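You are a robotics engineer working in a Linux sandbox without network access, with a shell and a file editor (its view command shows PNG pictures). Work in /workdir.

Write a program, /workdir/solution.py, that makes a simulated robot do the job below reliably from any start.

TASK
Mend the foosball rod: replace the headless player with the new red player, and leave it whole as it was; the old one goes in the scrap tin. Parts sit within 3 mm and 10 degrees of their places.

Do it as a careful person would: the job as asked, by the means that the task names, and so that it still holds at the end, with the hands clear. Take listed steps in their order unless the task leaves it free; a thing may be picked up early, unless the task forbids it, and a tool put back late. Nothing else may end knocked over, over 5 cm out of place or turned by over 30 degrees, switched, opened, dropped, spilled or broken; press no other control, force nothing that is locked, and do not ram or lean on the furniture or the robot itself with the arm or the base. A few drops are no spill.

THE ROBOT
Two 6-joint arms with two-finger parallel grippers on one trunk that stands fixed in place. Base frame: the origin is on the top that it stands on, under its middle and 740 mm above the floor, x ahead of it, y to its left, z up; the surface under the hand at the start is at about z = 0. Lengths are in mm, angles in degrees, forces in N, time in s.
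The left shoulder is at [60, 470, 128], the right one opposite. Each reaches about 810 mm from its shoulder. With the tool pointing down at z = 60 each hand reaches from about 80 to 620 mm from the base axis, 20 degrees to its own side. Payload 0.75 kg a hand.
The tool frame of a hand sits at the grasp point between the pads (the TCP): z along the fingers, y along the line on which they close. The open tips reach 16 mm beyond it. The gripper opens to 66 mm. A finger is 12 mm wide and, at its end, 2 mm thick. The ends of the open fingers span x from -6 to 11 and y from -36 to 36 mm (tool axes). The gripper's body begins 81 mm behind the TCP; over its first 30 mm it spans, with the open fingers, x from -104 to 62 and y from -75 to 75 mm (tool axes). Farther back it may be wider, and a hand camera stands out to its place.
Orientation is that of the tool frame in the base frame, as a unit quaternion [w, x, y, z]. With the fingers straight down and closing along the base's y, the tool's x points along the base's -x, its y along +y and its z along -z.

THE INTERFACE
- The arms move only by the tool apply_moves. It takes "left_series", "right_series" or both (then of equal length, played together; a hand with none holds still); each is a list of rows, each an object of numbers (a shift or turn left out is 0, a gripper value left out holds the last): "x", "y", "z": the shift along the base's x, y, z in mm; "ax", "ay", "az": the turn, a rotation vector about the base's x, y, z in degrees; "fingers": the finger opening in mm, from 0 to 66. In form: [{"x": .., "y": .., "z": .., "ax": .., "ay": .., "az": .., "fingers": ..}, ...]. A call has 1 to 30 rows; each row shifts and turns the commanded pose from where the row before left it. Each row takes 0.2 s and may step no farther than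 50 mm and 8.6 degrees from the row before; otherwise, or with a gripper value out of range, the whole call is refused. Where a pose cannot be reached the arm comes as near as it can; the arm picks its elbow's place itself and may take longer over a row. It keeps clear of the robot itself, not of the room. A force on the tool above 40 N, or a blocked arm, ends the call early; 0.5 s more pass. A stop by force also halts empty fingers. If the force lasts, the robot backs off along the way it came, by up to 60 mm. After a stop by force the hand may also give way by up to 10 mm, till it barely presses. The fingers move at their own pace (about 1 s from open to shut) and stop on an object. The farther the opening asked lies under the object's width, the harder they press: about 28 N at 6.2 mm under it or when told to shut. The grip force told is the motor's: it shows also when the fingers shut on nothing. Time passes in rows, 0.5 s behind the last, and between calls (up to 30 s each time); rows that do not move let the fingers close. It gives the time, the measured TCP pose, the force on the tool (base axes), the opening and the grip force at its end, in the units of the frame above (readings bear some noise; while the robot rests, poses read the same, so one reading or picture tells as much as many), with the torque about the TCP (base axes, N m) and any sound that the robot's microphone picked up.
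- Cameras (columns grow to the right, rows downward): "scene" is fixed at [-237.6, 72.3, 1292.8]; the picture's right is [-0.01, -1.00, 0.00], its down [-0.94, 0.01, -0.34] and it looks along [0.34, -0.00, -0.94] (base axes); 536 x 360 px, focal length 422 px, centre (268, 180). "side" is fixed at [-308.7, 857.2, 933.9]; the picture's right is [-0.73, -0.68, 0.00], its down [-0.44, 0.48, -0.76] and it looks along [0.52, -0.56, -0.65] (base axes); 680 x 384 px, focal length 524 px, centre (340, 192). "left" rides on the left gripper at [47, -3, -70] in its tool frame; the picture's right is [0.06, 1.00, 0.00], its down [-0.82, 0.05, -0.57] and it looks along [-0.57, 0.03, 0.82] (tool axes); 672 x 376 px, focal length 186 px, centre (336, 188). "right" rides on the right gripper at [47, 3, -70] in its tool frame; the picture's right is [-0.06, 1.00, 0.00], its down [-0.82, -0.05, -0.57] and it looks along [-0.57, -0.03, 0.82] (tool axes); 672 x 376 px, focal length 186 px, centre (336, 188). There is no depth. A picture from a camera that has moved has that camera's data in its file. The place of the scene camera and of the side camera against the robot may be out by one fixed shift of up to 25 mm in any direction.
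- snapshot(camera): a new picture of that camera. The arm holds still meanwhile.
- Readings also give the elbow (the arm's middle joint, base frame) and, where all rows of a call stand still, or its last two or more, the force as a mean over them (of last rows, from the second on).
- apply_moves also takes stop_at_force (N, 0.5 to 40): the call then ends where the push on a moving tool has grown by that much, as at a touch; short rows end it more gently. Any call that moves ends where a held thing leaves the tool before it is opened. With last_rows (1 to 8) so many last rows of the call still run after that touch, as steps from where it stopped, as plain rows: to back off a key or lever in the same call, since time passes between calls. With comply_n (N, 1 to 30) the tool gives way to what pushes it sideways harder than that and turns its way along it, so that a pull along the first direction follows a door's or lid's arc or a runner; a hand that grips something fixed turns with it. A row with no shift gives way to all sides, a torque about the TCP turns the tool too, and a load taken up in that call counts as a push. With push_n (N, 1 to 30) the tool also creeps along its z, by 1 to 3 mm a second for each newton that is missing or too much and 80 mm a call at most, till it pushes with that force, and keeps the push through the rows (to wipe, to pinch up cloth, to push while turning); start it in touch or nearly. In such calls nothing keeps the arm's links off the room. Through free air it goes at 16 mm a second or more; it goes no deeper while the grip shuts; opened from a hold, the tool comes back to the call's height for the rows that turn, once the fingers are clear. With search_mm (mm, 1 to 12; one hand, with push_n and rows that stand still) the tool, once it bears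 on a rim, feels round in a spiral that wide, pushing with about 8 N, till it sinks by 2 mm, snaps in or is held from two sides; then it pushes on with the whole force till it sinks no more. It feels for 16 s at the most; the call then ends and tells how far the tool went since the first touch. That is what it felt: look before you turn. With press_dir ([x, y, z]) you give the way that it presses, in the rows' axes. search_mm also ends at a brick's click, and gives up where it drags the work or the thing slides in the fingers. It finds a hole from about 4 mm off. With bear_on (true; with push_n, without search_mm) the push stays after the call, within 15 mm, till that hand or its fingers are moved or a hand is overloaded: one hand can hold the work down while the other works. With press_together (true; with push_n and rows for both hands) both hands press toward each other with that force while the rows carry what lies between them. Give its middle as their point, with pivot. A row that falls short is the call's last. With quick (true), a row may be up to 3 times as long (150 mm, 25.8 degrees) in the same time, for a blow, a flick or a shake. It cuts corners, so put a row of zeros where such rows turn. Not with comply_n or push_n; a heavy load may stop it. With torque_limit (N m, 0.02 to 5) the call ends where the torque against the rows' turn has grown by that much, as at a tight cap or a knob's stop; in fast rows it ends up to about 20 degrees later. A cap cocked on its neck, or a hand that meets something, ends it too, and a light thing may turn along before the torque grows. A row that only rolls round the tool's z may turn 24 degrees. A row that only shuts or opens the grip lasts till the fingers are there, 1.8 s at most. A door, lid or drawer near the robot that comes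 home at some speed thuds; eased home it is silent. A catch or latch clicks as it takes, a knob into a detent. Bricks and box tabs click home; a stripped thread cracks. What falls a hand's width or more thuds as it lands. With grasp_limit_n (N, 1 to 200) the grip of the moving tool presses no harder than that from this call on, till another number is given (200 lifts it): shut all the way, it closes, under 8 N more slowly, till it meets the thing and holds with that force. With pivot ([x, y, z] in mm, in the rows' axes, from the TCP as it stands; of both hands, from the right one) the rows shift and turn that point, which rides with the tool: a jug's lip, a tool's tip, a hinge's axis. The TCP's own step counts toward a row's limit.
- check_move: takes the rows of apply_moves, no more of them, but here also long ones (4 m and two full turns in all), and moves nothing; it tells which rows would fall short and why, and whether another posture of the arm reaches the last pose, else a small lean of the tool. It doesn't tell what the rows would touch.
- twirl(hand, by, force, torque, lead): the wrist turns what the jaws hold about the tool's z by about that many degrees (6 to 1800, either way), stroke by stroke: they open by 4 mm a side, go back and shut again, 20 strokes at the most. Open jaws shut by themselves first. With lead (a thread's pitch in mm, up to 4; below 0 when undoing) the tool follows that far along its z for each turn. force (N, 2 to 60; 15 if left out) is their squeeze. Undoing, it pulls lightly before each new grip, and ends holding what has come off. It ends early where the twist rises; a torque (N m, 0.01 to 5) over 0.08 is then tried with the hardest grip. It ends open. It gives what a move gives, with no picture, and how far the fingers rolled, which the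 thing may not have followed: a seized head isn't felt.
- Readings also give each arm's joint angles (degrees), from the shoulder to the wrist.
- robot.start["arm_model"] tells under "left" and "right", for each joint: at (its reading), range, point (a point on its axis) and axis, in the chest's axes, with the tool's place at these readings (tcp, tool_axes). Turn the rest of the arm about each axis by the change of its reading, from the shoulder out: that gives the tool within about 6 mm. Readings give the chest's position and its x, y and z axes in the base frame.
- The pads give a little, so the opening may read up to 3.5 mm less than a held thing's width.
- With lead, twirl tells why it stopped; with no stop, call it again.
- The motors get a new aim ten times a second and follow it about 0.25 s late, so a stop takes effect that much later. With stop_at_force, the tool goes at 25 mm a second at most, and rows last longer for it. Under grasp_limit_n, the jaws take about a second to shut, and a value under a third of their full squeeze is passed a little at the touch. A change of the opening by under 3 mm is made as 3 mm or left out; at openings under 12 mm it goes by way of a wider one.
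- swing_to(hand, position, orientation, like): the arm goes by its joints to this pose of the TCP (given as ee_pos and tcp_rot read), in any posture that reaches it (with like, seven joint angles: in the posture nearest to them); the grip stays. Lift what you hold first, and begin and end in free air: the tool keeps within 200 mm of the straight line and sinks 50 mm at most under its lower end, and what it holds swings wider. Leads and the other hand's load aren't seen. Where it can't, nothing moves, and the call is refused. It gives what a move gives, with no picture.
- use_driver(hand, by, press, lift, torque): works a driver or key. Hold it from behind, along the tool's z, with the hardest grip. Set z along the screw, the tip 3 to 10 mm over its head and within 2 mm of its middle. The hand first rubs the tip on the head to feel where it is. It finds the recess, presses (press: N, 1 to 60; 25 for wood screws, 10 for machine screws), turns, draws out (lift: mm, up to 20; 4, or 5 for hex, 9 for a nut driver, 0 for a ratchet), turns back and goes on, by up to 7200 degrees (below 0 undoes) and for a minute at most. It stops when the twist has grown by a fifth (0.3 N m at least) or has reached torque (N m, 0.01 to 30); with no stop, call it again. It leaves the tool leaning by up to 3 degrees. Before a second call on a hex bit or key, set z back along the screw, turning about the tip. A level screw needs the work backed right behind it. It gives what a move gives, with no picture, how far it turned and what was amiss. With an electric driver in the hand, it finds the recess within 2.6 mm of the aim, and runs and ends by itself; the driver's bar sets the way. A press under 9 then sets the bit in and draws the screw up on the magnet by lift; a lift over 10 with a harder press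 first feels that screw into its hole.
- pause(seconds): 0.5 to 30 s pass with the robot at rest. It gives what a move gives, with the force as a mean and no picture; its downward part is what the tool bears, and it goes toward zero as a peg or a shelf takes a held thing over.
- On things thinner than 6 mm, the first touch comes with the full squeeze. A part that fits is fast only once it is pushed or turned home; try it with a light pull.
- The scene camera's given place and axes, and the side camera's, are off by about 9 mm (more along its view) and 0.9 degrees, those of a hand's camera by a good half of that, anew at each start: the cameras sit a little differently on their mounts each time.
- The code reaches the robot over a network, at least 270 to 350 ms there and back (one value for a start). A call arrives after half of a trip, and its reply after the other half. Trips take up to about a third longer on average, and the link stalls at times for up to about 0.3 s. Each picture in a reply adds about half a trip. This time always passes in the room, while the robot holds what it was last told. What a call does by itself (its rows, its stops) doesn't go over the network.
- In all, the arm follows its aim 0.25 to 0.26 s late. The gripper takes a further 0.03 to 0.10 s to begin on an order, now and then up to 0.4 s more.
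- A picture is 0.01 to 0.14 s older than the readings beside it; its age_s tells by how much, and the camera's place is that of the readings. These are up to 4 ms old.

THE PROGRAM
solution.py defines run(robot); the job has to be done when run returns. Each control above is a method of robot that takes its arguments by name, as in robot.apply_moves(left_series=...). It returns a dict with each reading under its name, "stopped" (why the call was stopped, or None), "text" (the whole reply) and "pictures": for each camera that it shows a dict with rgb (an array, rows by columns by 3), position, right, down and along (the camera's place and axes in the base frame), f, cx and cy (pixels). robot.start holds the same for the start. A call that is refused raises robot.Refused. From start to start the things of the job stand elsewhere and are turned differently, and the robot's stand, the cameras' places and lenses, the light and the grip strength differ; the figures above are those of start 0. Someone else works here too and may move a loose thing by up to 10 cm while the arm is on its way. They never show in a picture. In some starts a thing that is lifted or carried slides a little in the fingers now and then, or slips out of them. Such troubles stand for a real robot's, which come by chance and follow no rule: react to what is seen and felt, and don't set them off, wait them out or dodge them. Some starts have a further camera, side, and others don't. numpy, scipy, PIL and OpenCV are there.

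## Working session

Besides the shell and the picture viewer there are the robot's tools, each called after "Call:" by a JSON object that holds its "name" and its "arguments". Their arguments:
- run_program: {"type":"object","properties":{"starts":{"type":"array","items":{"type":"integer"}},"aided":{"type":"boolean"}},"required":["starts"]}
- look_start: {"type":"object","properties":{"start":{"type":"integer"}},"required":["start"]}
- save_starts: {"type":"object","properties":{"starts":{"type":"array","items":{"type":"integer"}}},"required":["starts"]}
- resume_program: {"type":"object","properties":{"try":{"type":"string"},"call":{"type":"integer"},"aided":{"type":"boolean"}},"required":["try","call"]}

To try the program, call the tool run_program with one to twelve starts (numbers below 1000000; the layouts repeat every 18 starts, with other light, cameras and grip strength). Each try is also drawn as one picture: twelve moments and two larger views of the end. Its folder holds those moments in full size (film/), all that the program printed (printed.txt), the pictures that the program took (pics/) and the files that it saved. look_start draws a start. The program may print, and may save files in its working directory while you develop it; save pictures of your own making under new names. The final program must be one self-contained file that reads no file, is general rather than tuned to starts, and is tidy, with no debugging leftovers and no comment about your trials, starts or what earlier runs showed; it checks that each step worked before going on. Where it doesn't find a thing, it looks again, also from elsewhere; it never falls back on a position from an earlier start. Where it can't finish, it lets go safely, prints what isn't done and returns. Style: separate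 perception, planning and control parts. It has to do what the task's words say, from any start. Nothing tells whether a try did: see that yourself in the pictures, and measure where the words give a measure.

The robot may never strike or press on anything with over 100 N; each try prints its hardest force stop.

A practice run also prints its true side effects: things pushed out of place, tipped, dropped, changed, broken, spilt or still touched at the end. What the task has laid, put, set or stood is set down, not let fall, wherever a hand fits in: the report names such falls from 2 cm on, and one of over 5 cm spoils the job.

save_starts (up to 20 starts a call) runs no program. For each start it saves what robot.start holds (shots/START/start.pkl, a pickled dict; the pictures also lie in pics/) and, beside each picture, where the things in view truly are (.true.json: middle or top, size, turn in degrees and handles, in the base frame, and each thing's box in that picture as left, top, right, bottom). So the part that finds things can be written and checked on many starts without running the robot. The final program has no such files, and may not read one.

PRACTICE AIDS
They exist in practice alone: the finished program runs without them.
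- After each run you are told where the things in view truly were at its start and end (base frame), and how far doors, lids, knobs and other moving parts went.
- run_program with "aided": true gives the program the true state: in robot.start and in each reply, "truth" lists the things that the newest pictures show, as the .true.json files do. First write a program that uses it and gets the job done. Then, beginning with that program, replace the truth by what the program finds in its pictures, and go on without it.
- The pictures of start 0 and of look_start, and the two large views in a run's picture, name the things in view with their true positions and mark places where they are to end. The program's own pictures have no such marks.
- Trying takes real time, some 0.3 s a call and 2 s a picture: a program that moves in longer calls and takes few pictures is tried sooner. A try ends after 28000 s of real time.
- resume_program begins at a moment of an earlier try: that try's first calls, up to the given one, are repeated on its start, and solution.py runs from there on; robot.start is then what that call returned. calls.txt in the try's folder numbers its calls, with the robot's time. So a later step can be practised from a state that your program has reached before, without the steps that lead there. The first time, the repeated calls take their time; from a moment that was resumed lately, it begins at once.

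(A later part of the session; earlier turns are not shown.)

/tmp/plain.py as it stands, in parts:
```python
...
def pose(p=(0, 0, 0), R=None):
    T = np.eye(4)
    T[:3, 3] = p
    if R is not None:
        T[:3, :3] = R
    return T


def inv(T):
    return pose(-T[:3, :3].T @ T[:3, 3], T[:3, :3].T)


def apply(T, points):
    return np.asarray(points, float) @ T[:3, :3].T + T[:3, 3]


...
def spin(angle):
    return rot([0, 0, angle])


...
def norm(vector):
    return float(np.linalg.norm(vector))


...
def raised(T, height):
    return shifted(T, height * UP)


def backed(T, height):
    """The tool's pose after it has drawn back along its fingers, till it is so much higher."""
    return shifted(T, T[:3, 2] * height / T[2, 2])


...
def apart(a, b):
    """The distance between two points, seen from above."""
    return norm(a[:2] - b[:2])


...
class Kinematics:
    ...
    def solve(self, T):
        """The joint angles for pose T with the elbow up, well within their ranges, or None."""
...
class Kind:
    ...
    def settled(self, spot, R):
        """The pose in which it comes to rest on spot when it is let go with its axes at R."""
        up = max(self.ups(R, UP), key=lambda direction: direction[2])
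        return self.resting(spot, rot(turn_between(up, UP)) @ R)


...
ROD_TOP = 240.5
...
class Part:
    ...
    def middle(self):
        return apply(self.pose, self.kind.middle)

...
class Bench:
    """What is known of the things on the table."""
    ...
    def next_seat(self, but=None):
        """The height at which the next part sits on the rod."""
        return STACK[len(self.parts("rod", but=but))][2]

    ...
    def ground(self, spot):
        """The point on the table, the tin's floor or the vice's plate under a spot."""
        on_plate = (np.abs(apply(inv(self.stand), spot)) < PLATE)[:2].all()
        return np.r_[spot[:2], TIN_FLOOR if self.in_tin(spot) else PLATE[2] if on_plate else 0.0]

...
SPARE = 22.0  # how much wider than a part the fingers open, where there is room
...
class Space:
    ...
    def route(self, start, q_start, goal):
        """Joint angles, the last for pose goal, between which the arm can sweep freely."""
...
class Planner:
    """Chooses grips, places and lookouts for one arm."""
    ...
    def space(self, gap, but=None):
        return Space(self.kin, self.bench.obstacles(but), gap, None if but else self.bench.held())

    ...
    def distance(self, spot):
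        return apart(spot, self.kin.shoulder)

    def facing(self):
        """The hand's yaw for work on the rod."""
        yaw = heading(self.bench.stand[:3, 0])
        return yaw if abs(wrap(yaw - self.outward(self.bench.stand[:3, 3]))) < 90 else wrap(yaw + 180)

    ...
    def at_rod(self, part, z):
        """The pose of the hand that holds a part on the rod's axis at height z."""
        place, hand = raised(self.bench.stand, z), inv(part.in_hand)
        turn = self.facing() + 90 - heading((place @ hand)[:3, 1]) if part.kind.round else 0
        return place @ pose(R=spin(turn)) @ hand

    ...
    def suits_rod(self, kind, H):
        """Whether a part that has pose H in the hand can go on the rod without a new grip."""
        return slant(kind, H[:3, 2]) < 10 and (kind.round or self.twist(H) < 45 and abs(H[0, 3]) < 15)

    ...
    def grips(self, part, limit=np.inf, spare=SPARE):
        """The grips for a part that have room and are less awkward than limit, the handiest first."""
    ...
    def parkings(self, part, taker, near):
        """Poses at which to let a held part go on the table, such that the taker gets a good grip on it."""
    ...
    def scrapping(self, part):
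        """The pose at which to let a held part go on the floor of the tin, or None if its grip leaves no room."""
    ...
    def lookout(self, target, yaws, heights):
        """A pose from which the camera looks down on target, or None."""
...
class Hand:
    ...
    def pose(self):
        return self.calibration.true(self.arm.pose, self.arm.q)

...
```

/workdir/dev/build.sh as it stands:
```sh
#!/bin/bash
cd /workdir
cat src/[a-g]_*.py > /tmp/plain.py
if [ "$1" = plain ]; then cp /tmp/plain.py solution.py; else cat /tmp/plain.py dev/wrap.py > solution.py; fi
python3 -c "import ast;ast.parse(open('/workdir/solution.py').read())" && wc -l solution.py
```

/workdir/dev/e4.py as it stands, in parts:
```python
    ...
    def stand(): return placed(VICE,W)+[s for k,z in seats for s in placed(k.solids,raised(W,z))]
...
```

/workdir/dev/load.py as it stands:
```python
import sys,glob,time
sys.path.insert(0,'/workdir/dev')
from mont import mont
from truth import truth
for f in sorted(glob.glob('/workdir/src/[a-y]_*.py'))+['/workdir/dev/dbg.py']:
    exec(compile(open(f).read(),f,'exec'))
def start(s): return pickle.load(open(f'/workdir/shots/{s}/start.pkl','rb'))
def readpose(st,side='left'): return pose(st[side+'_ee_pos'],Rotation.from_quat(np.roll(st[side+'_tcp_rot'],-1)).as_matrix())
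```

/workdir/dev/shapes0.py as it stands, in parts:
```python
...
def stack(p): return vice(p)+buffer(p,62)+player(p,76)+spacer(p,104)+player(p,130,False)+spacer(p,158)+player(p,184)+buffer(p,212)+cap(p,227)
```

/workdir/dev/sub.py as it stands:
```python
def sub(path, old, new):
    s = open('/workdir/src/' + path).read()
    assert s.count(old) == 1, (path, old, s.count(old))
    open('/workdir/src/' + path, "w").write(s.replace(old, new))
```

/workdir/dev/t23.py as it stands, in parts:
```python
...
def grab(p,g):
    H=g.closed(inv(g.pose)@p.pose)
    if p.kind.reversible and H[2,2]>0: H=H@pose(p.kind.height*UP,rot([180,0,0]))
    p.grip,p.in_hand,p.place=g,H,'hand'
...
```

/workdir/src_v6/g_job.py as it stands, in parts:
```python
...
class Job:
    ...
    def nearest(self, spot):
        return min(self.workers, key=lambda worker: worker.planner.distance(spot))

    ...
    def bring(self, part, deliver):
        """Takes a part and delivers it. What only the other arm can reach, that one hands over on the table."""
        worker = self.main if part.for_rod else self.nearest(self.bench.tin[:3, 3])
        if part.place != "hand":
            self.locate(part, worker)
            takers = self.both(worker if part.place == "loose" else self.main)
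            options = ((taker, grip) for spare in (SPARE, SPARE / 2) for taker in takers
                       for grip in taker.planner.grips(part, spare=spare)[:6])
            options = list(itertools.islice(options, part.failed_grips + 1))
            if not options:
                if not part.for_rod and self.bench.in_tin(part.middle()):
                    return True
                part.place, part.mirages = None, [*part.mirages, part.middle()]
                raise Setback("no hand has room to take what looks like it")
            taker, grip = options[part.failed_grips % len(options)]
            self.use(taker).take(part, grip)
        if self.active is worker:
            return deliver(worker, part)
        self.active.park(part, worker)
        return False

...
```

Call:
{"name": "run_program", "arguments": {"starts": [200,201,202,203,204,205,206,207,208,209,210,211]}}

```text
start 200: the program ran to its end; ended at 564 s after 270 calls; force stops 0; side effects: none; picture: runs/032_start200/film.png
truly, at the start (base frame, mm): rubber buffer middle [240.0, 100.0, 69.0], turned -90.0 degrees; red player middle [240.0, 112.0, 90.0], turned -90.0 degrees; white spacer middle [240.0, 100.0, 117.0], turned -90.0 degrees; red player middle [190.0, -19.0, 14.0], turned 160.0 degrees; white spacer middle [240.0, 100.0, 171.0], turned -90.0 degrees; red player middle [240.0, 112.0, 197.0], turned -90.0 degrees; rubber buffer middle [240.0, 101.0, 219.0], turned -90.0 degrees; yellow end cap middle [240.0, 100.0, 238.0], turned -90.0 degrees; headless player middle [240.0, 122.0, 144.0], turned -90.0 degrees; foot scrap top [290.0, -170.0, 4.0], turned -90.0 degrees; yellow dip pot middle [150.0, -300.0, 19.0], turned -83.0 degrees; foosball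 rod leaflet middle [626.0, 439.0, 133.0], turned -97.0 degrees; scrap tin middle [290.0, -170.0, 14.0], turned -90.0 degrees
truly, at the end (base frame, mm): rubber buffer middle [240.0, 100.0, 69.0], turned -90.0 degrees; red player middle [240.0, 112.0, 90.0], turned -90.0 degrees; white spacer middle [240.0, 100.0, 117.0], turned -90.0 degrees; red player middle [240.0, 112.0, 144.0], turned -90.0 degrees; white spacer middle [240.0, 99.0, 171.0], turned -90.0 degrees; red player middle [240.0, 112.0, 197.0], turned -90.0 degrees; rubber buffer middle [240.0, 101.0, 219.0], turned -96.0 degrees; yellow end cap middle [240.0, 100.0, 238.0], turned -84.0 degrees; headless player middle [292.0, -168.0, 18.0], turned 83.0 degrees; foot scrap top [290.0, -170.0, 4.0], turned -90.0 degrees; yellow dip pot middle [150.0, -300.0, 19.0], turned -83.0 degrees; foosball rod leaflet middle [626.0, 439.0, 133.0], turned -97.0 degrees; scrap tin middle [290.0, -170.0, 14.0], turned -90.0 degrees

start 201: the program ran to its end; ended at 542 s after 285 calls; force stops 0; side effects: none; picture: runs/032_start201/film.png
truly, at the start (base frame, mm): rubber buffer middle [140.0, 100.0, 69.0], turned -90.0 degrees; red player middle [140.0, 112.0, 90.0], turned -90.0 degrees; white spacer middle [140.0, 100.0, 117.0], turned -90.0 degrees; red player middle [260.0, 76.0, 14.0], turned -51.0 degrees; white spacer middle [140.0, 100.0, 171.0], turned -90.0 degrees; red player middle [140.0, 112.0, 197.0], turned -90.0 degrees; rubber buffer middle [140.0, 101.0, 219.0], turned -90.0 degrees; yellow end cap middle [140.0, 100.0, 238.0], turned -90.0 degrees; headless player middle [140.0, 122.0, 144.0], turned -90.0 degrees; foot scrap top [190.0, -170.0, 4.0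], turned -90.0 degrees; stripped foosball game middle [550.0, -320.0, 50.0], turned -94.0 degrees; yellow dip pot middle [50.0, -300.0, 19.0], turned -83.0 degrees
truly, at the end (base frame, mm): rubber buffer middle [140.0, 100.0, 69.0], turned -90.0 degrees; red player middle [140.0, 112.0, 90.0], turned -90.0 degrees; white spacer middle [140.0, 100.0, 117.0], turned -90.0 degrees; red player middle [140.0, 112.0, 144.0], turned -90.0 degrees; white spacer middle [140.0, 100.0, 171.0], turned -87.0 degrees; red player middle [140.0, 112.0, 197.0], turned -90.0 degrees; rubber buffer middle [140.0, 101.0, 219.0], turned -91.0 degrees; yellow end cap middle [140.0, 100.0, 238.0], turned -89.0 degrees; headless player middle [190.0, -168.0, 18.0], turned 85.0 degrees; foot scrap top [190.0, -170.0, 4.0], turned -90.0 degrees; foosball rod leaflet middle [601.0, 509.0, 133.0], turned -94.0 degrees; stripped foosball game middle [550.0, -320.0, 50.0], turned -94.0 degrees; yellow dip pot middle [50.0, -300.0, 19.0], turned -83.0 degrees
Trying again to put the upper spacer on, as it is not where it was.

start 202: the program ran to its end; ended at 553 s after 277 calls; force stops 0; side effects: none; picture: runs/032_start202/film.png
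truly, at the start (base frame, mm): rubber buffer middle [240.0, 150.0, 69.0], turned -90.0 degrees; red player middle [240.0, 162.0, 90.0], turned -90.0 degrees; white spacer middle [240.0, 150.0, 117.0], turned -90.0 degrees; red player middle [96.0, 177.0, 14.0], turned -19.0 degrees; white spacer middle [240.0, 150.0, 171.0], turned -90.0 degrees; red player middle [240.0, 162.0, 197.0], turned -90.0 degrees; rubber buffer middle [240.0, 151.0, 219.0], turned -90.0 degrees; yellow end cap middle [240.0, 150.0, 238.0], turned -90.0 degrees; headless player middle [240.0, 172.0, 144.0], turned -90.0 degrees; foot scrap top [290.0, -120.0, 4.0], turned -90.0 degrees; yellow dip pot middle [150.0, -250.0, 19.0], turned -83.0 degrees
truly, at the end (base frame, mm): rubber buffer middle [240.0, 150.0, 69.0], turned -90.0 degrees; red player middle [240.0, 162.0, 90.0], turned -90.0 degrees; white spacer middle [240.0, 150.0, 117.0], turned -90.0 degrees; red player middle [240.0, 162.0, 144.0], turned -90.0 degrees; white spacer middle [240.0, 150.0, 171.0], turned -114.0 degrees; red player middle [240.0, 162.0, 197.0], turned -90.0 degrees; rubber buffer middle [240.0, 150.0, 219.0], turned -93.0 degrees; yellow end cap middle [240.0, 150.0, 238.0], turned -67.0 degrees; headless player middle [291.0, -118.0, 18.0], turned -96.0 degrees; foot scrap top [290.0, -120.0, 4.0], turned -90.0 degrees; yellow dip pot middle [150.0, -250.0, 19.0], turned -83.0 degrees

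start 203: the program ran to its end; ended at 544 s after 277 calls; force stops 1, the hardest at 40 N; side effects: none; picture: runs/032_start203/film.png
truly, at the start (base frame, mm): rubber buffer middle [240.0, 100.0, 69.0], turned -90.0 degrees; red player middle [240.0, 112.0, 90.0], turned -90.0 degrees; white spacer middle [240.0, 100.0, 117.0], turned -90.0 degrees; red player middle [276.0, 203.0, 14.0], turned 30.0 degrees; white spacer middle [240.0, 100.0, 171.0], turned -90.0 degrees; red player middle [240.0, 112.0, 197.0], turned -90.0 degrees; rubber buffer middle [240.0, 101.0, 219.0], turned -90.0 degrees; yellow end cap middle [240.0, 100.0, 238.0], turned -90.0 degrees; headless player middle [240.0, 122.0, 144.0], turned -90.0 degrees; foot scrap top [290.0, -170.0, 4.0], turned -90.0 degrees; foosball rod leaflet middle [589.0, 520.0, 133.0], turned -110.0 degrees; yellow dip pot middle [150.0, -300.0, 19.0], turned -83.0 degrees; scrap tin middle [290.0, -170.0, 14.0], turned -90.0 degrees
truly, at the end (base frame, mm): rubber buffer middle [240.0, 100.0, 69.0], turned -90.0 degrees; red player middle [240.0, 112.0, 90.0], turned -90.0 degrees; white spacer middle [240.0, 100.0, 117.0], turned -90.0 degrees; red player middle [240.0, 112.0, 144.0], turned -89.0 degrees; white spacer middle [240.0, 101.0, 171.0], turned -92.0 degrees; red player middle [241.0, 112.0, 197.0], turned -91.0 degrees; rubber buffer middle [241.0, 100.0, 219.0], turned -92.0 degrees; yellow end cap middle [240.0, 100.0, 238.0], turned -87.0 degrees; headless player middle [291.0, -170.0, 18.0], turned -98.0 degrees; foot scrap top [290.0, -170.0, 4.0], turned -90.0 degrees; foosball rod leaflet middle [589.0, 520.0, 133.0], turned -110.0 degrees; yellow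 dip pot middle [150.0, -300.0, 19.0], turned -83.0 degrees; scrap tin middle [290.0, -170.0, 14.0], turned -90.0 degrees
Trying again to take the end cap off, as the arm stopped: stopped in row 4 (left hand): the force on the tool passed its limit at 40 N (the readings are from after the stop); the commanded pose is now the measured one.

start 204: the program ran to its end; ended at 533 s after 275 calls; force stops 0; side effects: none; picture: runs/032_start204/film.png
truly, at the start (base frame, mm): red player middle [240.0, 212.0, 90.0], turned -90.0 degrees; white spacer middle [240.0, 200.0, 117.0], turned -90.0 degrees; red player middle [222.0, 316.0, 14.0], turned 38.0 degrees; white spacer middle [240.0, 200.0, 171.0], turned -90.0 degrees; red player middle [240.0, 212.0, 197.0], turned -90.0 degrees; rubber buffer middle [240.0, 201.0, 219.0], turned -90.0 degrees; yellow end cap middle [240.0, 200.0, 238.0], turned -90.0 degrees; headless player middle [240.0, 222.0, 144.0], turned -90.0 degrees; foot scrap top [290.0, -70.0, 4.0], turned -90.0 degrees; yellow dip pot middle [150.0, -200.0, 19.0], turned -83.0 degrees
truly, at the end (base frame, mm): rubber buffer middle [240.0, 200.0, 69.0], turned -90.0 degrees; red player middle [240.0, 212.0, 90.0], turned -90.0 degrees; white spacer middle [240.0, 199.0, 117.0], turned -91.0 degrees; red player middle [241.0, 212.0, 144.0], turned -90.0 degrees; white spacer middle [240.0, 201.0, 171.0], turned -91.0 degrees; red player middle [240.0, 212.0, 197.0], turned -90.0 degrees; rubber buffer middle [240.0, 201.0, 219.0], turned -88.0 degrees; yellow end cap middle [240.0, 200.0, 238.0], turned -116.0 degrees; headless player middle [292.0, -71.0, 18.0], turned -92.0 degrees; foot scrap top [290.0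, -69.0, 4.0], turned -90.0 degrees; yellow dip pot middle [150.0, -200.0, 19.0], turned -83.0 degrees

start 205: the program ran to its end; ended at 566 s after 285 calls; force stops 0; side effects: none; picture: runs/032_start205/film.png
truly, at the start (base frame, mm): red player middle [240.0, 212.0, 90.0], turned -90.0 degrees; white spacer middle [240.0, 200.0, 117.0], turned -90.0 degrees; red player middle [477.0, 293.0, 14.0], turned 1.0 degrees; white spacer middle [240.0, 200.0, 171.0], turned -90.0 degrees; red player middle [240.0, 212.0, 197.0], turned -90.0 degrees; rubber buffer middle [240.0, 201.0, 219.0], turned -90.0 degrees; yellow end cap middle [240.0, 200.0, 238.0], turned -90.0 degrees; headless player middle [240.0, 222.0, 144.0], turned -90.0 degrees; foot scrap top [290.0, -70.0, 4.0], turned -90.0 degrees; yellow dip pot middle [150.0, -200.0, 19.0], turned -83.0 degrees
truly, at the end (base frame, mm): rubber buffer middle [240.0, 200.0, 69.0], turned -90.0 degrees; red player middle [240.0, 212.0, 90.0], turned -90.0 degrees; white spacer middle [240.0, 200.0, 117.0], turned -90.0 degrees; red player middle [240.0, 212.0, 144.0], turned -90.0 degrees; white spacer middle [240.0, 200.0, 171.0], turned -156.0 degrees; red player middle [240.0, 212.0, 197.0], turned -89.0 degrees; rubber buffer middle [239.0, 200.0, 219.0], turned -83.0 degrees; yellow end cap middle [240.0, 200.0, 238.0], turned -91.0 degrees; headless player middle [292.0, -72.0, 18.0], turned -91.0 degrees; foot scrap top [290.0, -70.0, 4.0], turned -90.0 degrees; yellow dip pot middle [150.0, -200.0, 19.0], turned -83.0 degrees
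Trying again to put the upper spacer on, as it is not where it was.

start 206: the program ran to its end; ended at 551 s after 289 calls; force stops 0; side effects: none; picture: runs/032_start206/film.png
truly, at the start (base frame, mm): rubber buffer middle [240.0, 200.0, 69.0], turned -90.0 degrees; red player middle [240.0, 212.0, 90.0], turned -90.0 degrees; white spacer middle [240.0, 200.0, 117.0], turned -90.0 degrees; red player middle [153.0, 335.0, 14.0], turned 173.0 degrees; white spacer middle [240.0, 200.0, 171.0], turned -90.0 degrees; red player middle [240.0, 212.0, 197.0], turned -90.0 degrees; rubber buffer middle [240.0, 201.0, 219.0], turned -90.0 degrees; yellow end cap middle [240.0, 200.0, 238.0], turned -90.0 degrees; headless player middle [240.0, 222.0, 144.0], turned -90.0 degrees; foot scrap top [290.0, -70.0, 4.0], turned -90.0 degrees; yellow dip pot middle [150.0, -200.0, 19.0], turned -83.0 degrees
truly, at the end (base frame, mm): rubber buffer middle [240.0, 200.0, 69.0], turned -90.0 degrees; red player middle [240.0, 212.0, 90.0], turned -90.0 degrees; white spacer middle [240.0, 199.0, 117.0], turned -90.0 degrees; red player middle [241.0, 212.0, 144.0], turned -92.0 degrees; white spacer middle [240.0, 200.0, 171.0], turned -112.0 degrees; red player middle [240.0, 212.0, 197.0], turned -90.0 degrees; rubber buffer middle [240.0, 201.0, 219.0], turned -91.0 degrees; yellow end cap middle [240.0, 200.0, 238.0], turned -85.0 degrees; headless player middle [290.0, -69.0, 18.0], turned -92.0 degrees; foot scrap top [290.0, -70.0, 4.0], turned -90.0 degrees; foosball rod leaflet middle [607.0, 610.0, 133.0], turned -96.0 degrees; yellow dip pot middle [150.0, -200.0, 19.0], turned -83.0 degrees

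start 207: the program ran to its end; ended at 543 s after 276 calls; force stops 0; side effects: none; picture: runs/032_start207/film.png
truly, at the start (base frame, mm): rubber buffer middle [240.0, 100.0, 69.0], turned -90.0 degrees; red player middle [240.0, 112.0, 90.0], turned -90.0 degrees; white spacer middle [240.0, 100.0, 117.0], turned -90.0 degrees; red player middle [221.0, 358.0, 14.0], turned -156.0 degrees; white spacer middle [240.0, 100.0, 171.0], turned -90.0 degrees; red player middle [240.0, 112.0, 197.0], turned -90.0 degrees; rubber buffer middle [240.0, 101.0, 219.0], turned -90.0 degrees; yellow end cap middle [240.0, 100.0, 238.0], turned -90.0 degrees; headless player middle [240.0, 122.0, 144.0], turned -90.0 degrees; foot scrap top [290.0, -170.0, 4.0], turned -90.0 degrees; yellow dip pot middle [150.0, -300.0, 19.0], turned -83.0 degrees; foosball rod leaflet middle [607.0, 497.0, 133.0], turned -100.0 degrees; scrap tin middle [290.0, -170.0, 14.0], turned -90.0 degrees
truly, at the end (base frame, mm): rubber buffer middle [240.0, 100.0, 69.0], turned -90.0 degrees; red player middle [240.0, 112.0, 90.0], turned -90.0 degrees; white spacer middle [240.0, 100.0, 117.0], turned -90.0 degrees; red player middle [240.0, 112.0, 144.0], turned -89.0 degrees; white spacer middle [240.0, 101.0, 171.0], turned -90.0 degrees; red player middle [240.0, 112.0, 197.0], turned -90.0 degrees; rubber buffer middle [240.0, 101.0, 219.0], turned -90.0 degrees; yellow end cap middle [240.0, 100.0, 238.0], turned -88.0 degrees; headless player middle [291.0, -169.0, 18.0], turned -97.0 degrees; foot scrap top [290.0, -170.0, 4.0], turned -90.0 degrees; foosball rod leaflet middle [607.0, 497.0, 133.0], turned -100.0 degrees; yellow dip pot middle [150.0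, -300.0, 19.0], turned -83.0 degrees; scrap tin middle [290.0, -170.0, 14.0], turned -90.0 degrees
Trying again to put the new player on, as it is not where it was.

start 208: the program ran to its end; ended at 528 s after 272 calls; force stops 0; side effects: none; picture: runs/032_start208/film.png
truly, at the start (base frame, mm): red player middle [140.0, 112.0, 90.0], turned -90.0 degrees; white spacer middle [140.0, 100.0, 117.0], turned -90.0 degrees; red player middle [260.0, 50.0, 14.0], turned 36.0 degrees; white spacer middle [140.0, 100.0, 171.0], turned -90.0 degrees; red player middle [140.0, 112.0, 197.0], turned -90.0 degrees; rubber buffer middle [140.0, 101.0, 219.0], turned -90.0 degrees; yellow end cap middle [140.0, 100.0, 238.0], turned -90.0 degrees; headless player middle [140.0, 122.0, 144.0], turned -90.0 degrees; foot scrap top [190.0, -170.0, 4.0], turned -90.0 degrees; stripped foosball game middle [550.0, -320.0, 50.0], turned -94.0 degrees; foosball rod leaflet middle [468.0, 518.0, 133.0], turned -110.0 degrees; yellow dip pot middle [50.0, -300.0, 19.0], turned -83.0 degrees
truly, at the end (base frame, mm): red player middle [140.0, 112.0, 90.0], turned -90.0 degrees; white spacer middle [140.0, 100.0, 117.0], turned -90.0 degrees; red player middle [140.0, 112.0, 144.0], turned -90.0 degrees; white spacer middle [140.0, 101.0, 171.0], turned -90.0 degrees; red player middle [140.0, 112.0, 197.0], turned -90.0 degrees; rubber buffer middle [140.0, 101.0, 219.0], turned -89.0 degrees; yellow end cap middle [140.0, 100.0, 238.0], turned -89.0 degrees; headless player middle [191.0, -171.0, 18.0], turned -97.0 degrees; foot scrap top [190.0, -170.0, 4.0], turned -90.0 degrees; foosball rod leaflet middle [468.0, 518.0, 133.0],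 turned -110.0 degrees; stripped foosball game middle [550.0, -320.0, 50.0], turned -94.0 degrees; yellow dip pot middle [50.0, -300.0, 19.0], turned -83.0 degrees

start 209: the program ran to its end; ended at 532 s after 276 calls; force stops 0; side effects: none; picture: runs/032_start209/film.png
truly, at the start (base frame, mm): rubber buffer middle [240.0, 200.0, 69.0], turned -90.0 degrees; red player middle [240.0, 212.0, 90.0], turned -90.0 degrees; white spacer middle [240.0, 200.0, 117.0], turned -90.0 degrees; red player middle [301.0, 310.0, 14.0], turned -106.0 degrees; white spacer middle [240.0, 200.0, 171.0], turned -90.0 degrees; red player middle [240.0, 212.0, 197.0], turned -90.0 degrees; rubber buffer middle [240.0, 201.0, 219.0], turned -90.0 degrees; yellow end cap middle [240.0, 200.0, 238.0], turned -90.0 degrees; headless player middle [240.0, 222.0, 144.0], turned -90.0 degrees; foot scrap top [290.0, -70.0, 4.0], turned -90.0 degrees; yellow dip pot middle [150.0, -200.0, 19.0], turned -83.0 degrees
truly, at the end (base frame, mm): rubber buffer middle [240.0, 200.0, 69.0], turned -90.0 degrees; red player middle [240.0, 212.0, 90.0], turned -90.0 degrees; white spacer middle [240.0, 200.0, 117.0], turned -90.0 degrees; red player middle [240.0, 212.0, 144.0], turned -90.0 degrees; white spacer middle [240.0, 200.0, 171.0], turned -73.0 degrees; red player middle [240.0, 212.0, 197.0], turned -90.0 degrees; rubber buffer middle [240.0, 200.0, 219.0], turned -90.0 degrees; yellow end cap middle [240.0, 200.0, 238.0], turned -64.0 degrees; headless player middle [291.0, -71.0, 18.0], turned -94.0 degrees; foot scrap top [290.0, -70.0, 4.0], turned -90.0 degrees; yellow dip pot middle [150.0, -200.0, 19.0], turned -83.0 degrees

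start 210: the program ran to its end; ended at 533 s after 288 calls; force stops 0; side effects: none; picture: runs/032_start210/film.png
truly, at the start (base frame, mm): rubber buffer middle [140.0, 100.0, 69.0], turned -90.0 degrees; red player middle [140.0, 112.0, 90.0], turned -90.0 degrees; white spacer middle [140.0, 100.0, 117.0], turned -90.0 degrees; red player middle [103.0, 311.0, 14.0], turned 38.0 degrees; white spacer middle [140.0, 100.0, 171.0], turned -90.0 degrees; red player middle [140.0, 112.0, 197.0], turned -90.0 degrees; rubber buffer middle [140.0, 101.0, 219.0], turned -90.0 degrees; yellow end cap middle [140.0, 100.0, 238.0], turned -90.0 degrees; headless player middle [140.0, 122.0, 144.0], turned -90.0 degrees; foot scrap top [190.0, -170.0, 4.0], turned -90.0 degrees; stripped foosball game middle [550.0, -320.0, 50.0], turned -94.0 degrees; yellow dip pot middle [50.0, -300.0, 19.0], turned -83.0 degrees
truly, at the end (base frame, mm): rubber buffer middle [140.0, 100.0, 69.0], turned -90.0 degrees; red player middle [140.0, 112.0, 90.0], turned -90.0 degrees; white spacer middle [140.0, 99.0, 117.0], turned -90.0 degrees; red player middle [140.0, 112.0, 144.0], turned -90.0 degrees; white spacer middle [140.0, 101.0, 171.0], turned -92.0 degrees; red player middle [140.0, 112.0, 197.0], turned -90.0 degrees; rubber buffer middle [140.0, 101.0, 219.0], turned -92.0 degrees; yellow end cap middle [140.0, 100.0, 238.0], turned -90.0 degrees; headless player middle [189.0, -170.0, 18.0], turned -98.0 degrees; foot scrap top [190.0, -170.0, 4.0], turned -90.0 degrees; foosball rod leaflet middle [499.0, 551.0, 133.0], turned -80.0 degrees; stripped foosball game middle [550.0, -320.0, 50.0], turned -94.0 degrees; yellow dip pot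 middle [50.0, -300.0, 19.0], turned -83.0 degrees

start 211: the program ran to its end; ended at 528 s after 274 calls; force stops 0; side effects: none; picture: runs/032_start211/film.png
truly, at the start (base frame, mm): rubber buffer middle [240.0, 200.0, 69.0], turned -90.0 degrees; red player middle [240.0, 212.0, 90.0], turned -90.0 degrees; white spacer middle [240.0, 200.0, 117.0], turned -90.0 degrees; red player middle [50.0, 291.0, 14.0], turned -69.0 degrees; white spacer middle [240.0, 200.0, 171.0], turned -90.0 degrees; red player middle [240.0, 212.0, 197.0], turned -90.0 degrees; rubber buffer middle [240.0, 201.0, 219.0], turned -90.0 degrees; yellow end cap middle [240.0, 200.0, 238.0], turned -90.0 degrees; headless player middle [240.0, 222.0, 144.0], turned -90.0 degrees; foot scrap top [290.0, -70.0, 4.0], turned -90.0 degrees; yellow dip pot middle [150.0, -200.0, 19.0], turned -83.0 degrees
truly, at the end (base frame, mm): rubber buffer middle [240.0, 200.0, 69.0], turned -90.0 degrees; red player middle [240.0, 212.0, 90.0], turned -90.0 degrees; white spacer middle [240.0, 200.0, 117.0], turned -90.0 degrees; red player middle [240.0, 212.0, 144.0], turned -90.0 degrees; white spacer middle [240.0, 201.0, 171.0], turned -91.0 degrees; red player middle [240.0, 212.0, 197.0], turned -90.0 degrees; rubber buffer middle [239.0, 201.0, 219.0], turned -90.0 degrees; yellow end cap middle [240.0, 200.0, 238.0], turned -90.0 degrees; headless player middle [290.0, -70.0, 18.0], turned -90.0 degrees; foot scrap top [290.0, -70.0, 4.0], turned -90.0 degrees; foosball rod leaflet middle [574.0, 556.0, 133.0], turned -86.0 degrees; yellow dip pot middle [150.0, -200.0, 19.0], turned -83.0 degrees
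```

```bash
cd /workdir; cp solution.py /workdir/solution_v6_plain.py.bak; ls runs/032_start203; sed -n 15,32p runs/032_start203/calls.txt | cut -c1-260; dev/build.sh
```

```text
calls.txt
film
film.png
pics
printed.txt
solution.py
15 82.1 s apply_moves
16 82.4 s snapshot
17 85.0 s apply_moves
18 85.3 s snapshot
19 87.1 s apply_moves
20 88.9 s apply_moves
21 89.2 s snapshot
22 91.1 s apply_moves
23 92.3 s apply_moves
24 94.4 s apply_moves
25 94.8 s snapshot
26 101.7 s apply_moves
27 102.2 s snapshot
28 104.9 s apply_moves
29 106.3 s apply_moves
30 107.6 s apply_moves
31 108.9 s apply_moves
32 111.0 s apply_moves
2155 solution.py
```

Call:
{"name": "run_program", "arguments": {"starts": [203], "aided": true}}

```text
start 203: the program ran to its end; ended at 543 s after 281 calls; force stops 1, the hardest at 40 N; side effects: none; picture: runs/033_start203/film.png
truly, at the start (base frame, mm): rubber buffer middle [240.0, 100.0, 69.0], turned -90.0 degrees; red player middle [240.0, 112.0, 90.0], turned -90.0 degrees; white spacer middle [240.0, 100.0, 117.0], turned -90.0 degrees; red player middle [276.0, 203.0, 14.0], turned 30.0 degrees; white spacer middle [240.0, 100.0, 171.0], turned -90.0 degrees; red player middle [240.0, 112.0, 197.0], turned -90.0 degrees; rubber buffer middle [240.0, 101.0, 219.0], turned -90.0 degrees; yellow end cap middle [240.0, 100.0, 238.0], turned -90.0 degrees; headless player middle [240.0, 122.0, 144.0], turned -90.0 degrees; foot scrap top [290.0, -170.0, 4.0], turned -90.0 degrees; foosball rod leaflet middle [589.0, 520.0, 133.0], turned -110.0 degrees; yellow dip pot middle [150.0, -300.0, 19.0], turned -83.0 degrees; scrap tin middle [290.0, -170.0, 14.0], turned -90.0 degrees
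truly, at the end (base frame, mm): rubber buffer middle [240.0, 100.0, 69.0], turned -90.0 degrees; red player middle [240.0, 112.0, 90.0], turned -90.0 degrees; white spacer middle [240.0, 100.0, 117.0], turned -90.0 degrees; red player middle [240.0, 112.0, 144.0], turned -90.0 degrees; white spacer middle [241.0, 99.0, 171.0], turned -91.0 degrees; red player middle [240.0, 112.0, 197.0], turned -90.0 degrees; rubber buffer middle [241.0, 100.0, 219.0], turned -90.0 degrees; yellow end cap middle [240.0, 100.0, 238.0], turned -89.0 degrees; headless player middle [291.0, -171.0, 18.0], turned -98.0 degrees; foot scrap top [290.0, -170.0, 4.0], turned -90.0 degrees; foosball rod leaflet middle [589.0, 520.0, 133.0], turned -110.0 degrees; yellow dip pot middle [150.0, -300.0, 19.0], turned -83.0 degrees; scrap tin middle [290.0, -170.0, 14.0], turned -90.0 degrees
Trying again to take the end cap off, as the arm stopped: stopped in row 4 (left hand): the force on the tool passed its limit at 40 N (the readings are from after the stop); the commanded pose is now the measured one.
robot time 542.5 calls 281 cpu 92
```

```bash
cd /workdir; awk -F'[][]' '{split($2,a," "); if (a[1]>=17 && a[1]<=27) print}' runs/033_start203/trace.txt | grep -v anchor | cut -c1-200; python3 - <<'E'
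import pickle
L=pickle.load(open('/workdir/runs/033_start203/log.pkl','rb'))
for n in (22,23,24):
    name,args,r=L[n][:3]
    print(n,name,str(args)[:420]); print('   ',r.get('text','')[:700].replace('\n',' | '))
E
echo; grep -l "STOPPED" runs/0{20,26,27,28,29,30,31}_*/trace.txt 2>/dev/null | while read f; do echo $f $(grep -E "(move|rise|travel|press_home)! .*40 N" $f | head -3 | cut -c1-60); done
```

```text
[ 17   82.4 c   52] move< goal [238.8  96.2 249. ] miss [1.7 0.2 0.6] rot [-0.1  0.1 -0.2] F [  8.9 -18.2   7.7] gap 42.9
[ 18   82.4 c   53] see_on_rod< True [238.8  96.1 227. ] yaw -90.1 tilt 0.0 q 0.99 sc 0.98 body 0.98 shown 1.00
[ 19   85.1 c   53] fingers< 0 -> 19.9 at [238.6  96.1 249.6] F [  4.9 -13.7   3.8]
[ 20   85.1 c   53] see_held< True in_hand [ 0.1 -0.  22.7] slant 0.1 pose [238.7  96.1 227. ] yaw -90.6 tilt 0.3 q 0.80 sc 0.94 body 0.94 shown 1.00
[ 20   85.1 c   53] park> ==== left end cap hand [238.7  96.1 227. ] yaw -90.6 tilt 0.3
[ 21   87.3 c   53] STOPPED time_s: 87.3
left_ee_pos: [242.0, 95.0, 252.4]
[ 21   87.3 c   53] TEXT heard: pop
[ 21   87.3 c   53] move! Setback the arm stopped: stopped in row 4 (left hand): the force on the tool passed its limit at 40 N (the readings are from after the stop); the commanded pose is now the me
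[ 21   87.3 c   53] park! Setback the arm stopped: stopped in row 4 (left hand): the force on the tool passed its limit at 40 N (the readings are from after the stop); the commanded pose is now the me
[ 21   87.3 c   53] recover> ==== left
[ 23   90.7 c   53] move< goal [238.8  95.1 285.6] miss [-0.7  1.3  1.8] rot [-0.2 -0.1 -0. ] F [ -8.5  17.5 -13. ] gap 19.9
[ 23   90.7 c   53] park> ==== left end cap hand [238.7  96.1 227. ] yaw -90.6 tilt 0.3
[ 24   90.7 c   53] see_held< True in_hand [-0.1  0.  23.2] slant 0.3 pose [238.3  97.  264.3] yaw -90.6 tilt 1.8 q 0.74 sc 0.92 body 0.92 shown 1.00
[ 25   96.8 c   54] travel< goal [138.6 121.1  78.3] y-150 l-0 r-0 miss [1.3 1.2 2.5] rot [-0.4  0.  -0.2] F [ 0.2 -3.4  6.3] gap 19.9
[ 26   96.8 c   55] see_held< True in_hand [-0.6  0.  23.6] slant 0.7 pose [139.8 121.6  56.7] yaw -150.2 tilt 0.9 q 0.77 sc 0.88 body 0.88 shown 1.00
[ 26   96.8 c   55] sees_bare< True
[ 27   99.7 c   55] move< goal [139.1 121.4  30.7] miss [-0.  1. -1.] rot [-0.3  0.5 -0.3] F [ 0.4 -3.7  5.4] gap 19.9
22 apply_moves {'left_series': [{'x': 0.0}, {'x': 0.0}]}
    time_s: 88.6 | left_ee_pos: [241.7, 95.0, 251.0] | left_tcp_rot: [-0.016, 0.702, 0.712, 0.018] | left_wrist_force: [2.8, -7.8, 6.9] | left_mean force: [3.48, -7.59, 7.47] | left_wrist_torque: [0.31, 0.05, 0.01] | left_finger_gap: 19.9 | left_finger_force: 31.7 | left_joint angles: [64.7, 13.6, 0.0, 67.9, -1.3, 100.9, -24.8] | left_elbow: [115.0, 354.0, 406.1] | right_ee_pos: [300.1, -470.2, 325.8] | right_tcp_rot: [-0.004, -0.002, 1.0, 0.0] | right_wrist_force: [0.6, -0.2, 0.2] | right_mean force: [0.12, 0.12, 0.18] | right_wrist_torque: [0.01, 0.0, 0.01] | right_finger_gap: 65.9 | right_finger_force: 0.0 | right_joint angles: [0.0, -19.2, 0.0, 90.9, 0.0, 108.9, -0.3] | right_elbow: [17.0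, -470.1, 431.1] | left joints allow a tu
23 apply_moves {'left_series': [{'x': 0.5401574367101034, 'y': -1.2314101276328415, 'z': 10.256002665461807, 'ax': -0.048928011700554726, 'ay': -0.01335509084499597, 'az': 0.04926521180080452}, {'x': -0.07592215732012164, 'y': 0.073934101050952, 'z': 8.74227530298441, 'ax': -0.0022417606354534973, 'ay': 0.008896330581704527, 'az': 0.04146473572988299}, {'x': -0.08289073740868957, 'y': 0.07460304350132674, 'z': 8.735416784019492, 'a
    time_s: 90.7 | left_ee_pos: [240.9, 96.1, 286.3] | left_tcp_rot: [-0.014, 0.701, 0.712, 0.017] | left_wrist_force: [-8.5, 17.5, -13.0] | left_wrist_torque: [-0.23, -0.15, 0.03] | left_finger_gap: 19.9 | left_finger_force: 31.9 | left_joint angles: [64.7, 14.9, 0.0, 59.1, -1.3, 108.3, -24.8] | left_elbow: [117.0, 347.9, 403.0] | right_ee_pos: [300.1, -470.2, 325.8] | right_tcp_rot: [-0.004, -0.002, 1.0, 0.0] | right_wrist_force: [-0.6, 0.3, -0.5] | right_wrist_torque: [0.01, -0.02, 0.02] | right_finger_gap: 65.9 | right_finger_force: 0.1 | right_joint angles: [0.0, -19.2, 0.0, 90.9, 0.0, 108.9, -0.3] | right_elbow: [17.0, -470.1, 431.1] | left joints allow a turn about the tool's z of: [150.0, -200.0] | chest position: [0.0, 0.
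24 snapshot {'camera': 'left'}
    taken

runs/026_start1008/trace.txt
runs/027_start1003/trace.txt
runs/028_start102/trace.txt
runs/030_start133/trace.txt
```

```bash
cd /workdir; cat dev/t23.py; ls dev/t2[4-9].py dev/t3*.py dev/t4*.py | while read f; do echo "$f: $(head -c 150 $f | tr '\n' ' ' | cut -c1-120)"; done | head -5
```

```text
exec(open('/workdir/dev/load.py').read())
st=start(0);kins=[Kinematics(st['arm_model'][s],pose(st['chest position'])) for s in ('left','right')]
def G(T):
    yaw = wrap(heading(T[:3, 1]) - 90); z = spin(-yaw) @ T[:3, 2]
    return "(%d %d %d y%d l%d r%d)"%(*T[:3,3],yaw,np.degrees(np.arctan2(z[0], -z[2])),np.degrees(np.arcsin(z[1])))
def grab(p,g):
    H=g.closed(inv(g.pose)@p.pose)
    if p.kind.reversible and H[2,2]>0: H=H@pose(p.kind.height*UP,rot([180,0,0]))
    p.grip,p.in_hand,p.place=g,H,'hand'
def bench_of(s):
    cap,new,tin=truth(s)
    b=Bench(pose([*cap['centre'][:2],0],spin(-90)));b.tin=pose([*tin['top'][:2],0],spin(-90));b.bare[:]=True
    b.new.pose=pose([*new['centre'][:2],0],spin(new['yaw']))@pose([12,0,0]);b.new.place='loose'
    for c,r in (((0,0),70),(tin['top'][:2],100),(new['centre'][:2],45),(cap['centre'][:2],80)):
        b.bare.ravel()[np.linalg.norm(b.cells[:,:2]-c,axis=1)<r]=False
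    return b,new
if __name__=='__main__':
  for s in map(int,sys.argv[1:]):
    t=time.time(); b,new=bench_of(s)
    L,R=[Planner(k,b) for k in kins];line='%2d '%s
    for p in b.stack[:2:-1]:
        g=L.grips(p)[0];grab(p,g);T=next(L.parkings(p,L if p.for_rod else R,b.stand[:3,3]))
        a=raised(g.pose,ROD_TOP+22-p.pose[2,3]);r=L.space(20).route(a,L.kin.solve(a),backed(T@inv(p.in_hand),55))
        p.pose=T;p.place='loose';line+='(%d %d)%d '%(*(T[:2,3]-b.stand[:2,3]),len(r))
    line+='\n   R looks '+' '.join(G(T) if T is not None else '-' for T in [next(R.lookouts([b.stand[:3,3]],(320,290,230,170)))]+[R.lookout(b.stand[:3,3],[R.facing()+t],(z,290,230,170)) for t,z in ((-45,300),(90,320),(45,295),(0,285))])
    g=R.grips(p)[0];grab(p,g);T=R.scrapping(p);line+='\n   R grip '+G(g.pose)+' scrap '+G(T@inv(p.in_hand))+' room %d'%R.space(40).room_down_to(T@inv(p.in_hand))
    p.place='loose';p.pose=T
    gs=L.grips(b.new);line+=' new yaw %d '%new['yaw']+' '.join(G(g.pose)+'r%d c%d'%(L.space(g.gap,but=b.new).room_down_to(g.pose),L.awkwardness(b.new,g)) for g in gs[:2])
    print(line,'%.1fs'%(time.time()-t),flush=True)
dev/t24.py: """toppled parts: plan the regrasp chain""" __name__='x' exec(open('/workdir/dev/t23.py').read()) rng=np.random.default_
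dev/t25.py: """routes: random loose parts (upright or toppled) with the others parked; plan the whole regrasp chain with routes""" _
dev/t26.py: exec(open('/workdir/dev/vis.py').read()) ims=[] for d in sorted(glob.glob('/workdir/runs/017_start*')):     L,V=load_run
dev/t27.py: exec(open('/workdir/dev/vis.py').read()) ims=[] for s,ns in ((10,(118,120)),(11,(126,128,134)),(12,(119,121)),(2,(120,12
dev/t28.py: exec(open('/workdir/dev/load.py').read()) import re,collections D=pickle.load(open('/workdir/runs/018_start12/probe.pkl'
```

```bash
cd /workdir; export OMP_NUM_THREADS=1 OPENBLAS_NUM_THREADS=1; cat > dev/t51.py <<'E'
"""whole plan on made-up layouts"""
__name__='x'
exec(open('/workdir/dev/t23.py').read())
rng=np.random.default_rng(int(sys.argv[1]))
def way(P,a,b,gap): return P.space(gap).route(a,P.kin.solve(a),b)
def takeit(P,p):
    for spare in (SPARE,SPARE/2):
        gs=P.grips(p,spare=spare)
        if gs: return gs[0]
for sx,sy in eval(sys.argv[2]):
    t=time.time()
    while True:
        d,a=rng.uniform(95,290),rng.uniform(-100,200); c=np.array([sx,sy,0])+spin(a)@[d,0,0]
        if norm(c[:2])>170 and apart(c,np.array([60,470]))>165 and apart(c,np.array([sx+50,sy-270]))>150 and c[0]>40: break
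    yaw=rng.uniform(-180,180)
    b=Bench(pose([sx,sy,0],spin(-90)));b.tin=pose([sx+50,sy-270,0],spin(-90));b.bare[:]=True
    b.new.pose=pose(c,spin(yaw))@pose([12,0,0]);b.new.place='loose'
    for cc,r in (((0,0),70),(b.tin[:2,3],100),(c[:2],45),((sx,sy),80),((60,470),100),((60,-470),100)):
        b.bare.ravel()[np.linalg.norm(b.cells[:,:2]-cc,axis=1)<r]=False
    L,R=[Planner(k,b) for k in kins]; line='stand %d %d new %d %d y%d: '%(sx,sy,*c[:2],yaw)
    try:
        for P in (L,R):
            n=sum(P.lookout(b.stand[:3,3],[P.facing()+tt],(z,290,230,170)) is not None for tt,z in ((-45,300),(90,320),(45,295),(0,285)))
            line+='looks%d '%n
        for p in b.stack[:2:-1]:
            g=L.grips(p)[0];grab(p,g);T=next(L.parkings(p,L if p.for_rod else R,b.stand[:3,3]))
            way(L,raised(g.pose,ROD_TOP+22-p.pose[2,3]),backed(T@inv(p.in_hand),55),20); p.pose=T;p.place='loose'
        g=takeit(R,p);grab(p,g);T=R.scrapping(p); way(R,backed(g.pose,55),backed(T@inv(p.in_hand),130),20); p.place='loose';p.pose=T
        for p in [b.new,*b.stack[4:]]:
            for k in range(5):
                g=takeit(L,p); P=L
                if g is None: P=R; g=takeit(R,p)
                grab(p,g)
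                if P is L and L.suits_rod(p.kind,p.in_hand): break
                T=next(P.parkings(p,L,p.middle())); way(P,backed(g.pose,55),backed(T@inv(p.in_hand),55),20); p.pose=p.kind.settled(b.ground(apply(T,p.kind.middle)),T[:3,:3]);p.place='loose'
            way(L,backed(g.pose,55),L.at_rod(p,ROD_TOP+24),20); p.pose=raised(b.stand,b.next_seat()); p.place='rod'; line+='%d'%k
        line+=' ok'
    except Exception as e: line+=' FAIL %s %r'%(p.name,e)
    print(line,'%.0fs'%(time.time()-t),flush=True)
E
timeout 560 python3 dev/t51.py 1 "[(x,y) for x in (140,190,240,290) for y in (50,100,150,200,250)]"
```

```text
stand 140 50 new 278 120 y117: looks4 looks4 10000 ok 12s
stand 140 100 new 214 258 y-170: looks4 looks4 00000 ok 10s
stand 140 150 new 255 362 y-61: looks4 looks3 00000 ok 9s
stand 140 200 new 385 160 y-16: looks4 looks3 00000 ok 8s
stand 140 250 new 253 293 y-106: looks4 looks3  FAIL headless player StopIteration() 4s
stand 190 50 new 105 169 y-79: looks4 looks4 00000 ok 8s
stand 190 100 new 381 41 y-122: looks4 looks4 00000 ok 10s
stand 190 150 new 353 382 y-138: looks4 looks3 00000 ok 9s
stand 190 200 new 243 287 y-14: looks4 looks3 00000 ok 9s
stand 190 250 new 185 357 y126: looks4 looks3  FAIL headless player StopIteration() 4s
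stand 240 50 new 435 -28 y122: looks4 looks4 10000 ok 13s
stand 240 100 new 356 255 y91: looks4 looks3 00000 ok 11s
stand 240 150 new 137 219 y65: looks4 looks3 00000 ok 9s
stand 240 200 new 423 32 y108: looks4 looks3 10000 ok 9s
stand 240 250 new 438 426 y-81: looks4 looks3 00000 ok 8s
stand 290 50 new 283 146 y79: looks4 looks3  FAIL end cap IndexError('list index out of range') 0s
stand 290 100 new 538 31 y-102: looks4 looks3 10000 ok 11s
stand 290 150 new 118 286 y166: looks4 looks3 00000 ok 10s
stand 290 200 new 378 287 y142: looks4 looks3 00000 ok 13s
stand 290 250 new 330 422 y-171: looks4 looks3 00000 ok 9s
```

```bash
cd /workdir; export OMP_NUM_THREADS=1 OPENBLAS_NUM_THREADS=1; cat > /tmp/ed.py <<'E'
exec(open('/workdir/dev/sub.py').read())
sub("g_job.py", '''        worker = self.main if part.for_rod else self.nearest(self.bench.tin[:3, 3])
''', '''        tin = self.bench.tin[:3, 3]
        worker = self.main if part.for_rod or self.main.planner.distance(tin) < 535 else self.nearest(tin)
''')
E
python3 /tmp/ed.py
python3 - <<'E'
s=open('/workdir/dev/t51.py').read()
s=s.replace("    try:\n        for P in (L,R):","    if L.distance(b.tin[:3,3])<535: R=L\n    try:\n        for P in (L,R):")
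open('/workdir/dev/t51.py','w').write(s)
E
timeout 560 python3 dev/t51.py 2 "[(140,250),(190,250),(200,245),(140,225),(165,230),(100,200),(100,150),(100,100)]+[(x,y) for x in (140,190,240) for y in (100,150,200)]*4"
```

```text
stand 140 250 new 283 223 y113: looks4 looks4 00000 ok 8s
stand 190 250 new 209 361 y82: looks4 looks4 00000 ok 9s
stand 200 245 new 323 126 y-55: looks4 looks4  FAIL headless player NoWay("a pose is out of the arm's reach") 7s
stand 140 225 new 385 205 y152: looks4 looks4 00000 ok 8s
stand 165 230 new 207 122 y-107: looks4 looks4 00000 ok 8s
stand 100 200 new 200 342 y33: looks4 looks2 00000 ok 8s
stand 100 150 new 324 287 y141: looks4 looks4 10000 ok 9s
stand 100 100 new 41 282 y-57: looks4 looks4 00000 ok 9s
stand 140 100 new 301 -13 y-143: looks4 looks4  FAIL headless player NoWay('there is no free way for the arm') 13s
stand 140 150 new 103 245 y-15: looks4 looks3 10000 ok 9s
stand 140 200 new 271 85 y-118: looks4 looks3 00000 ok 9s
stand 190 100 new 210 228 y-139: looks4 looks4 00000 ok 9s
stand 190 150 new 104 199 y-144: looks4 looks3 00000 ok 9s
stand 190 200 new 315 332 y43: looks4 looks3 00000 ok 9s
stand 240 100 new 313 329 y42: looks4 looks3 00000 ok 11s
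stand 240 150 new 199 283 y19: looks4 looks3 00000 ok 9s
stand 240 200 new 341 180 y153: looks4 looks3 10000 ok 10s
stand 140 100 new 321 85 y-162: looks4 looks4 00000 ok 9s
stand 140 150 new 308 179 y8: looks4 looks3 00000 ok 10s
stand 140 200 new 194 120 y-104: looks4 looks3 00000 ok 8s
stand 190 100 new 368 70 y40: looks4 looks4 00000 ok 10s
stand 190 150 new 40 168 y166: looks4 looks3 00000 ok 9s
stand 190 200 new 274 135 y22: looks4 looks3 00000 ok 8s
stand 240 100 new 344 178 y60: looks4 looks3 00000 ok 10s
stand 240 150 new 267 434 y-148: looks4 looks3 00000 ok 9s
stand 240 200 new 249 344 y-41: looks4 looks3 00000 ok 9s
stand 140 100 new 251 329 y105: looks4 looks4 00000 ok 12s
stand 140 150 new 40 177 y21: looks4 looks3 00000 ok 8s
stand 140 200 new 313 42 y17: looks4 looks3 00000 ok 9s
stand 190 100 new 366 -40 y-87: looks4 looks4 10000 ok 10s
stand 190 150 new 439 25 y50: looks4 looks3 00000 ok 10s
stand 190 200 new 274 273 y31: looks4 looks3 00000 ok 8s
stand 240 100 new 173 306 y140: looks4 looks3 00000 ok 9s
stand 240 150 new 323 35 y-39: looks4 looks3 00000 ok 9s
stand 240 200 new 508 104 y-86: looks4 looks3 00000 ok 8s
stand 140 100 new 313 65 y54: looks4 looks4 00000 ok 9s
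stand 140 150 new 227 72 y-156: looks4 looks3 00000 ok 7s
stand 140 200 new 68 266 y82: looks4 looks3 00000 ok 8s
stand 190 100 new 447 11 y77: looks4 looks4 00000 ok 10s
stand 190 150 new 413 90 y-4: looks4 looks3 00000 ok 8s
stand 190 200 new 429 78 y-11: looks4 looks3 00000 ok 8s
stand 240 100 new 360 -11 y-9: looks4 looks3 00000 ok 11s
stand 240 150 new 140 234 y41: looks4 looks3 00000 ok 8s
stand 240 200 new 93 168 y-55: looks4 looks3 00000 ok 9s
```

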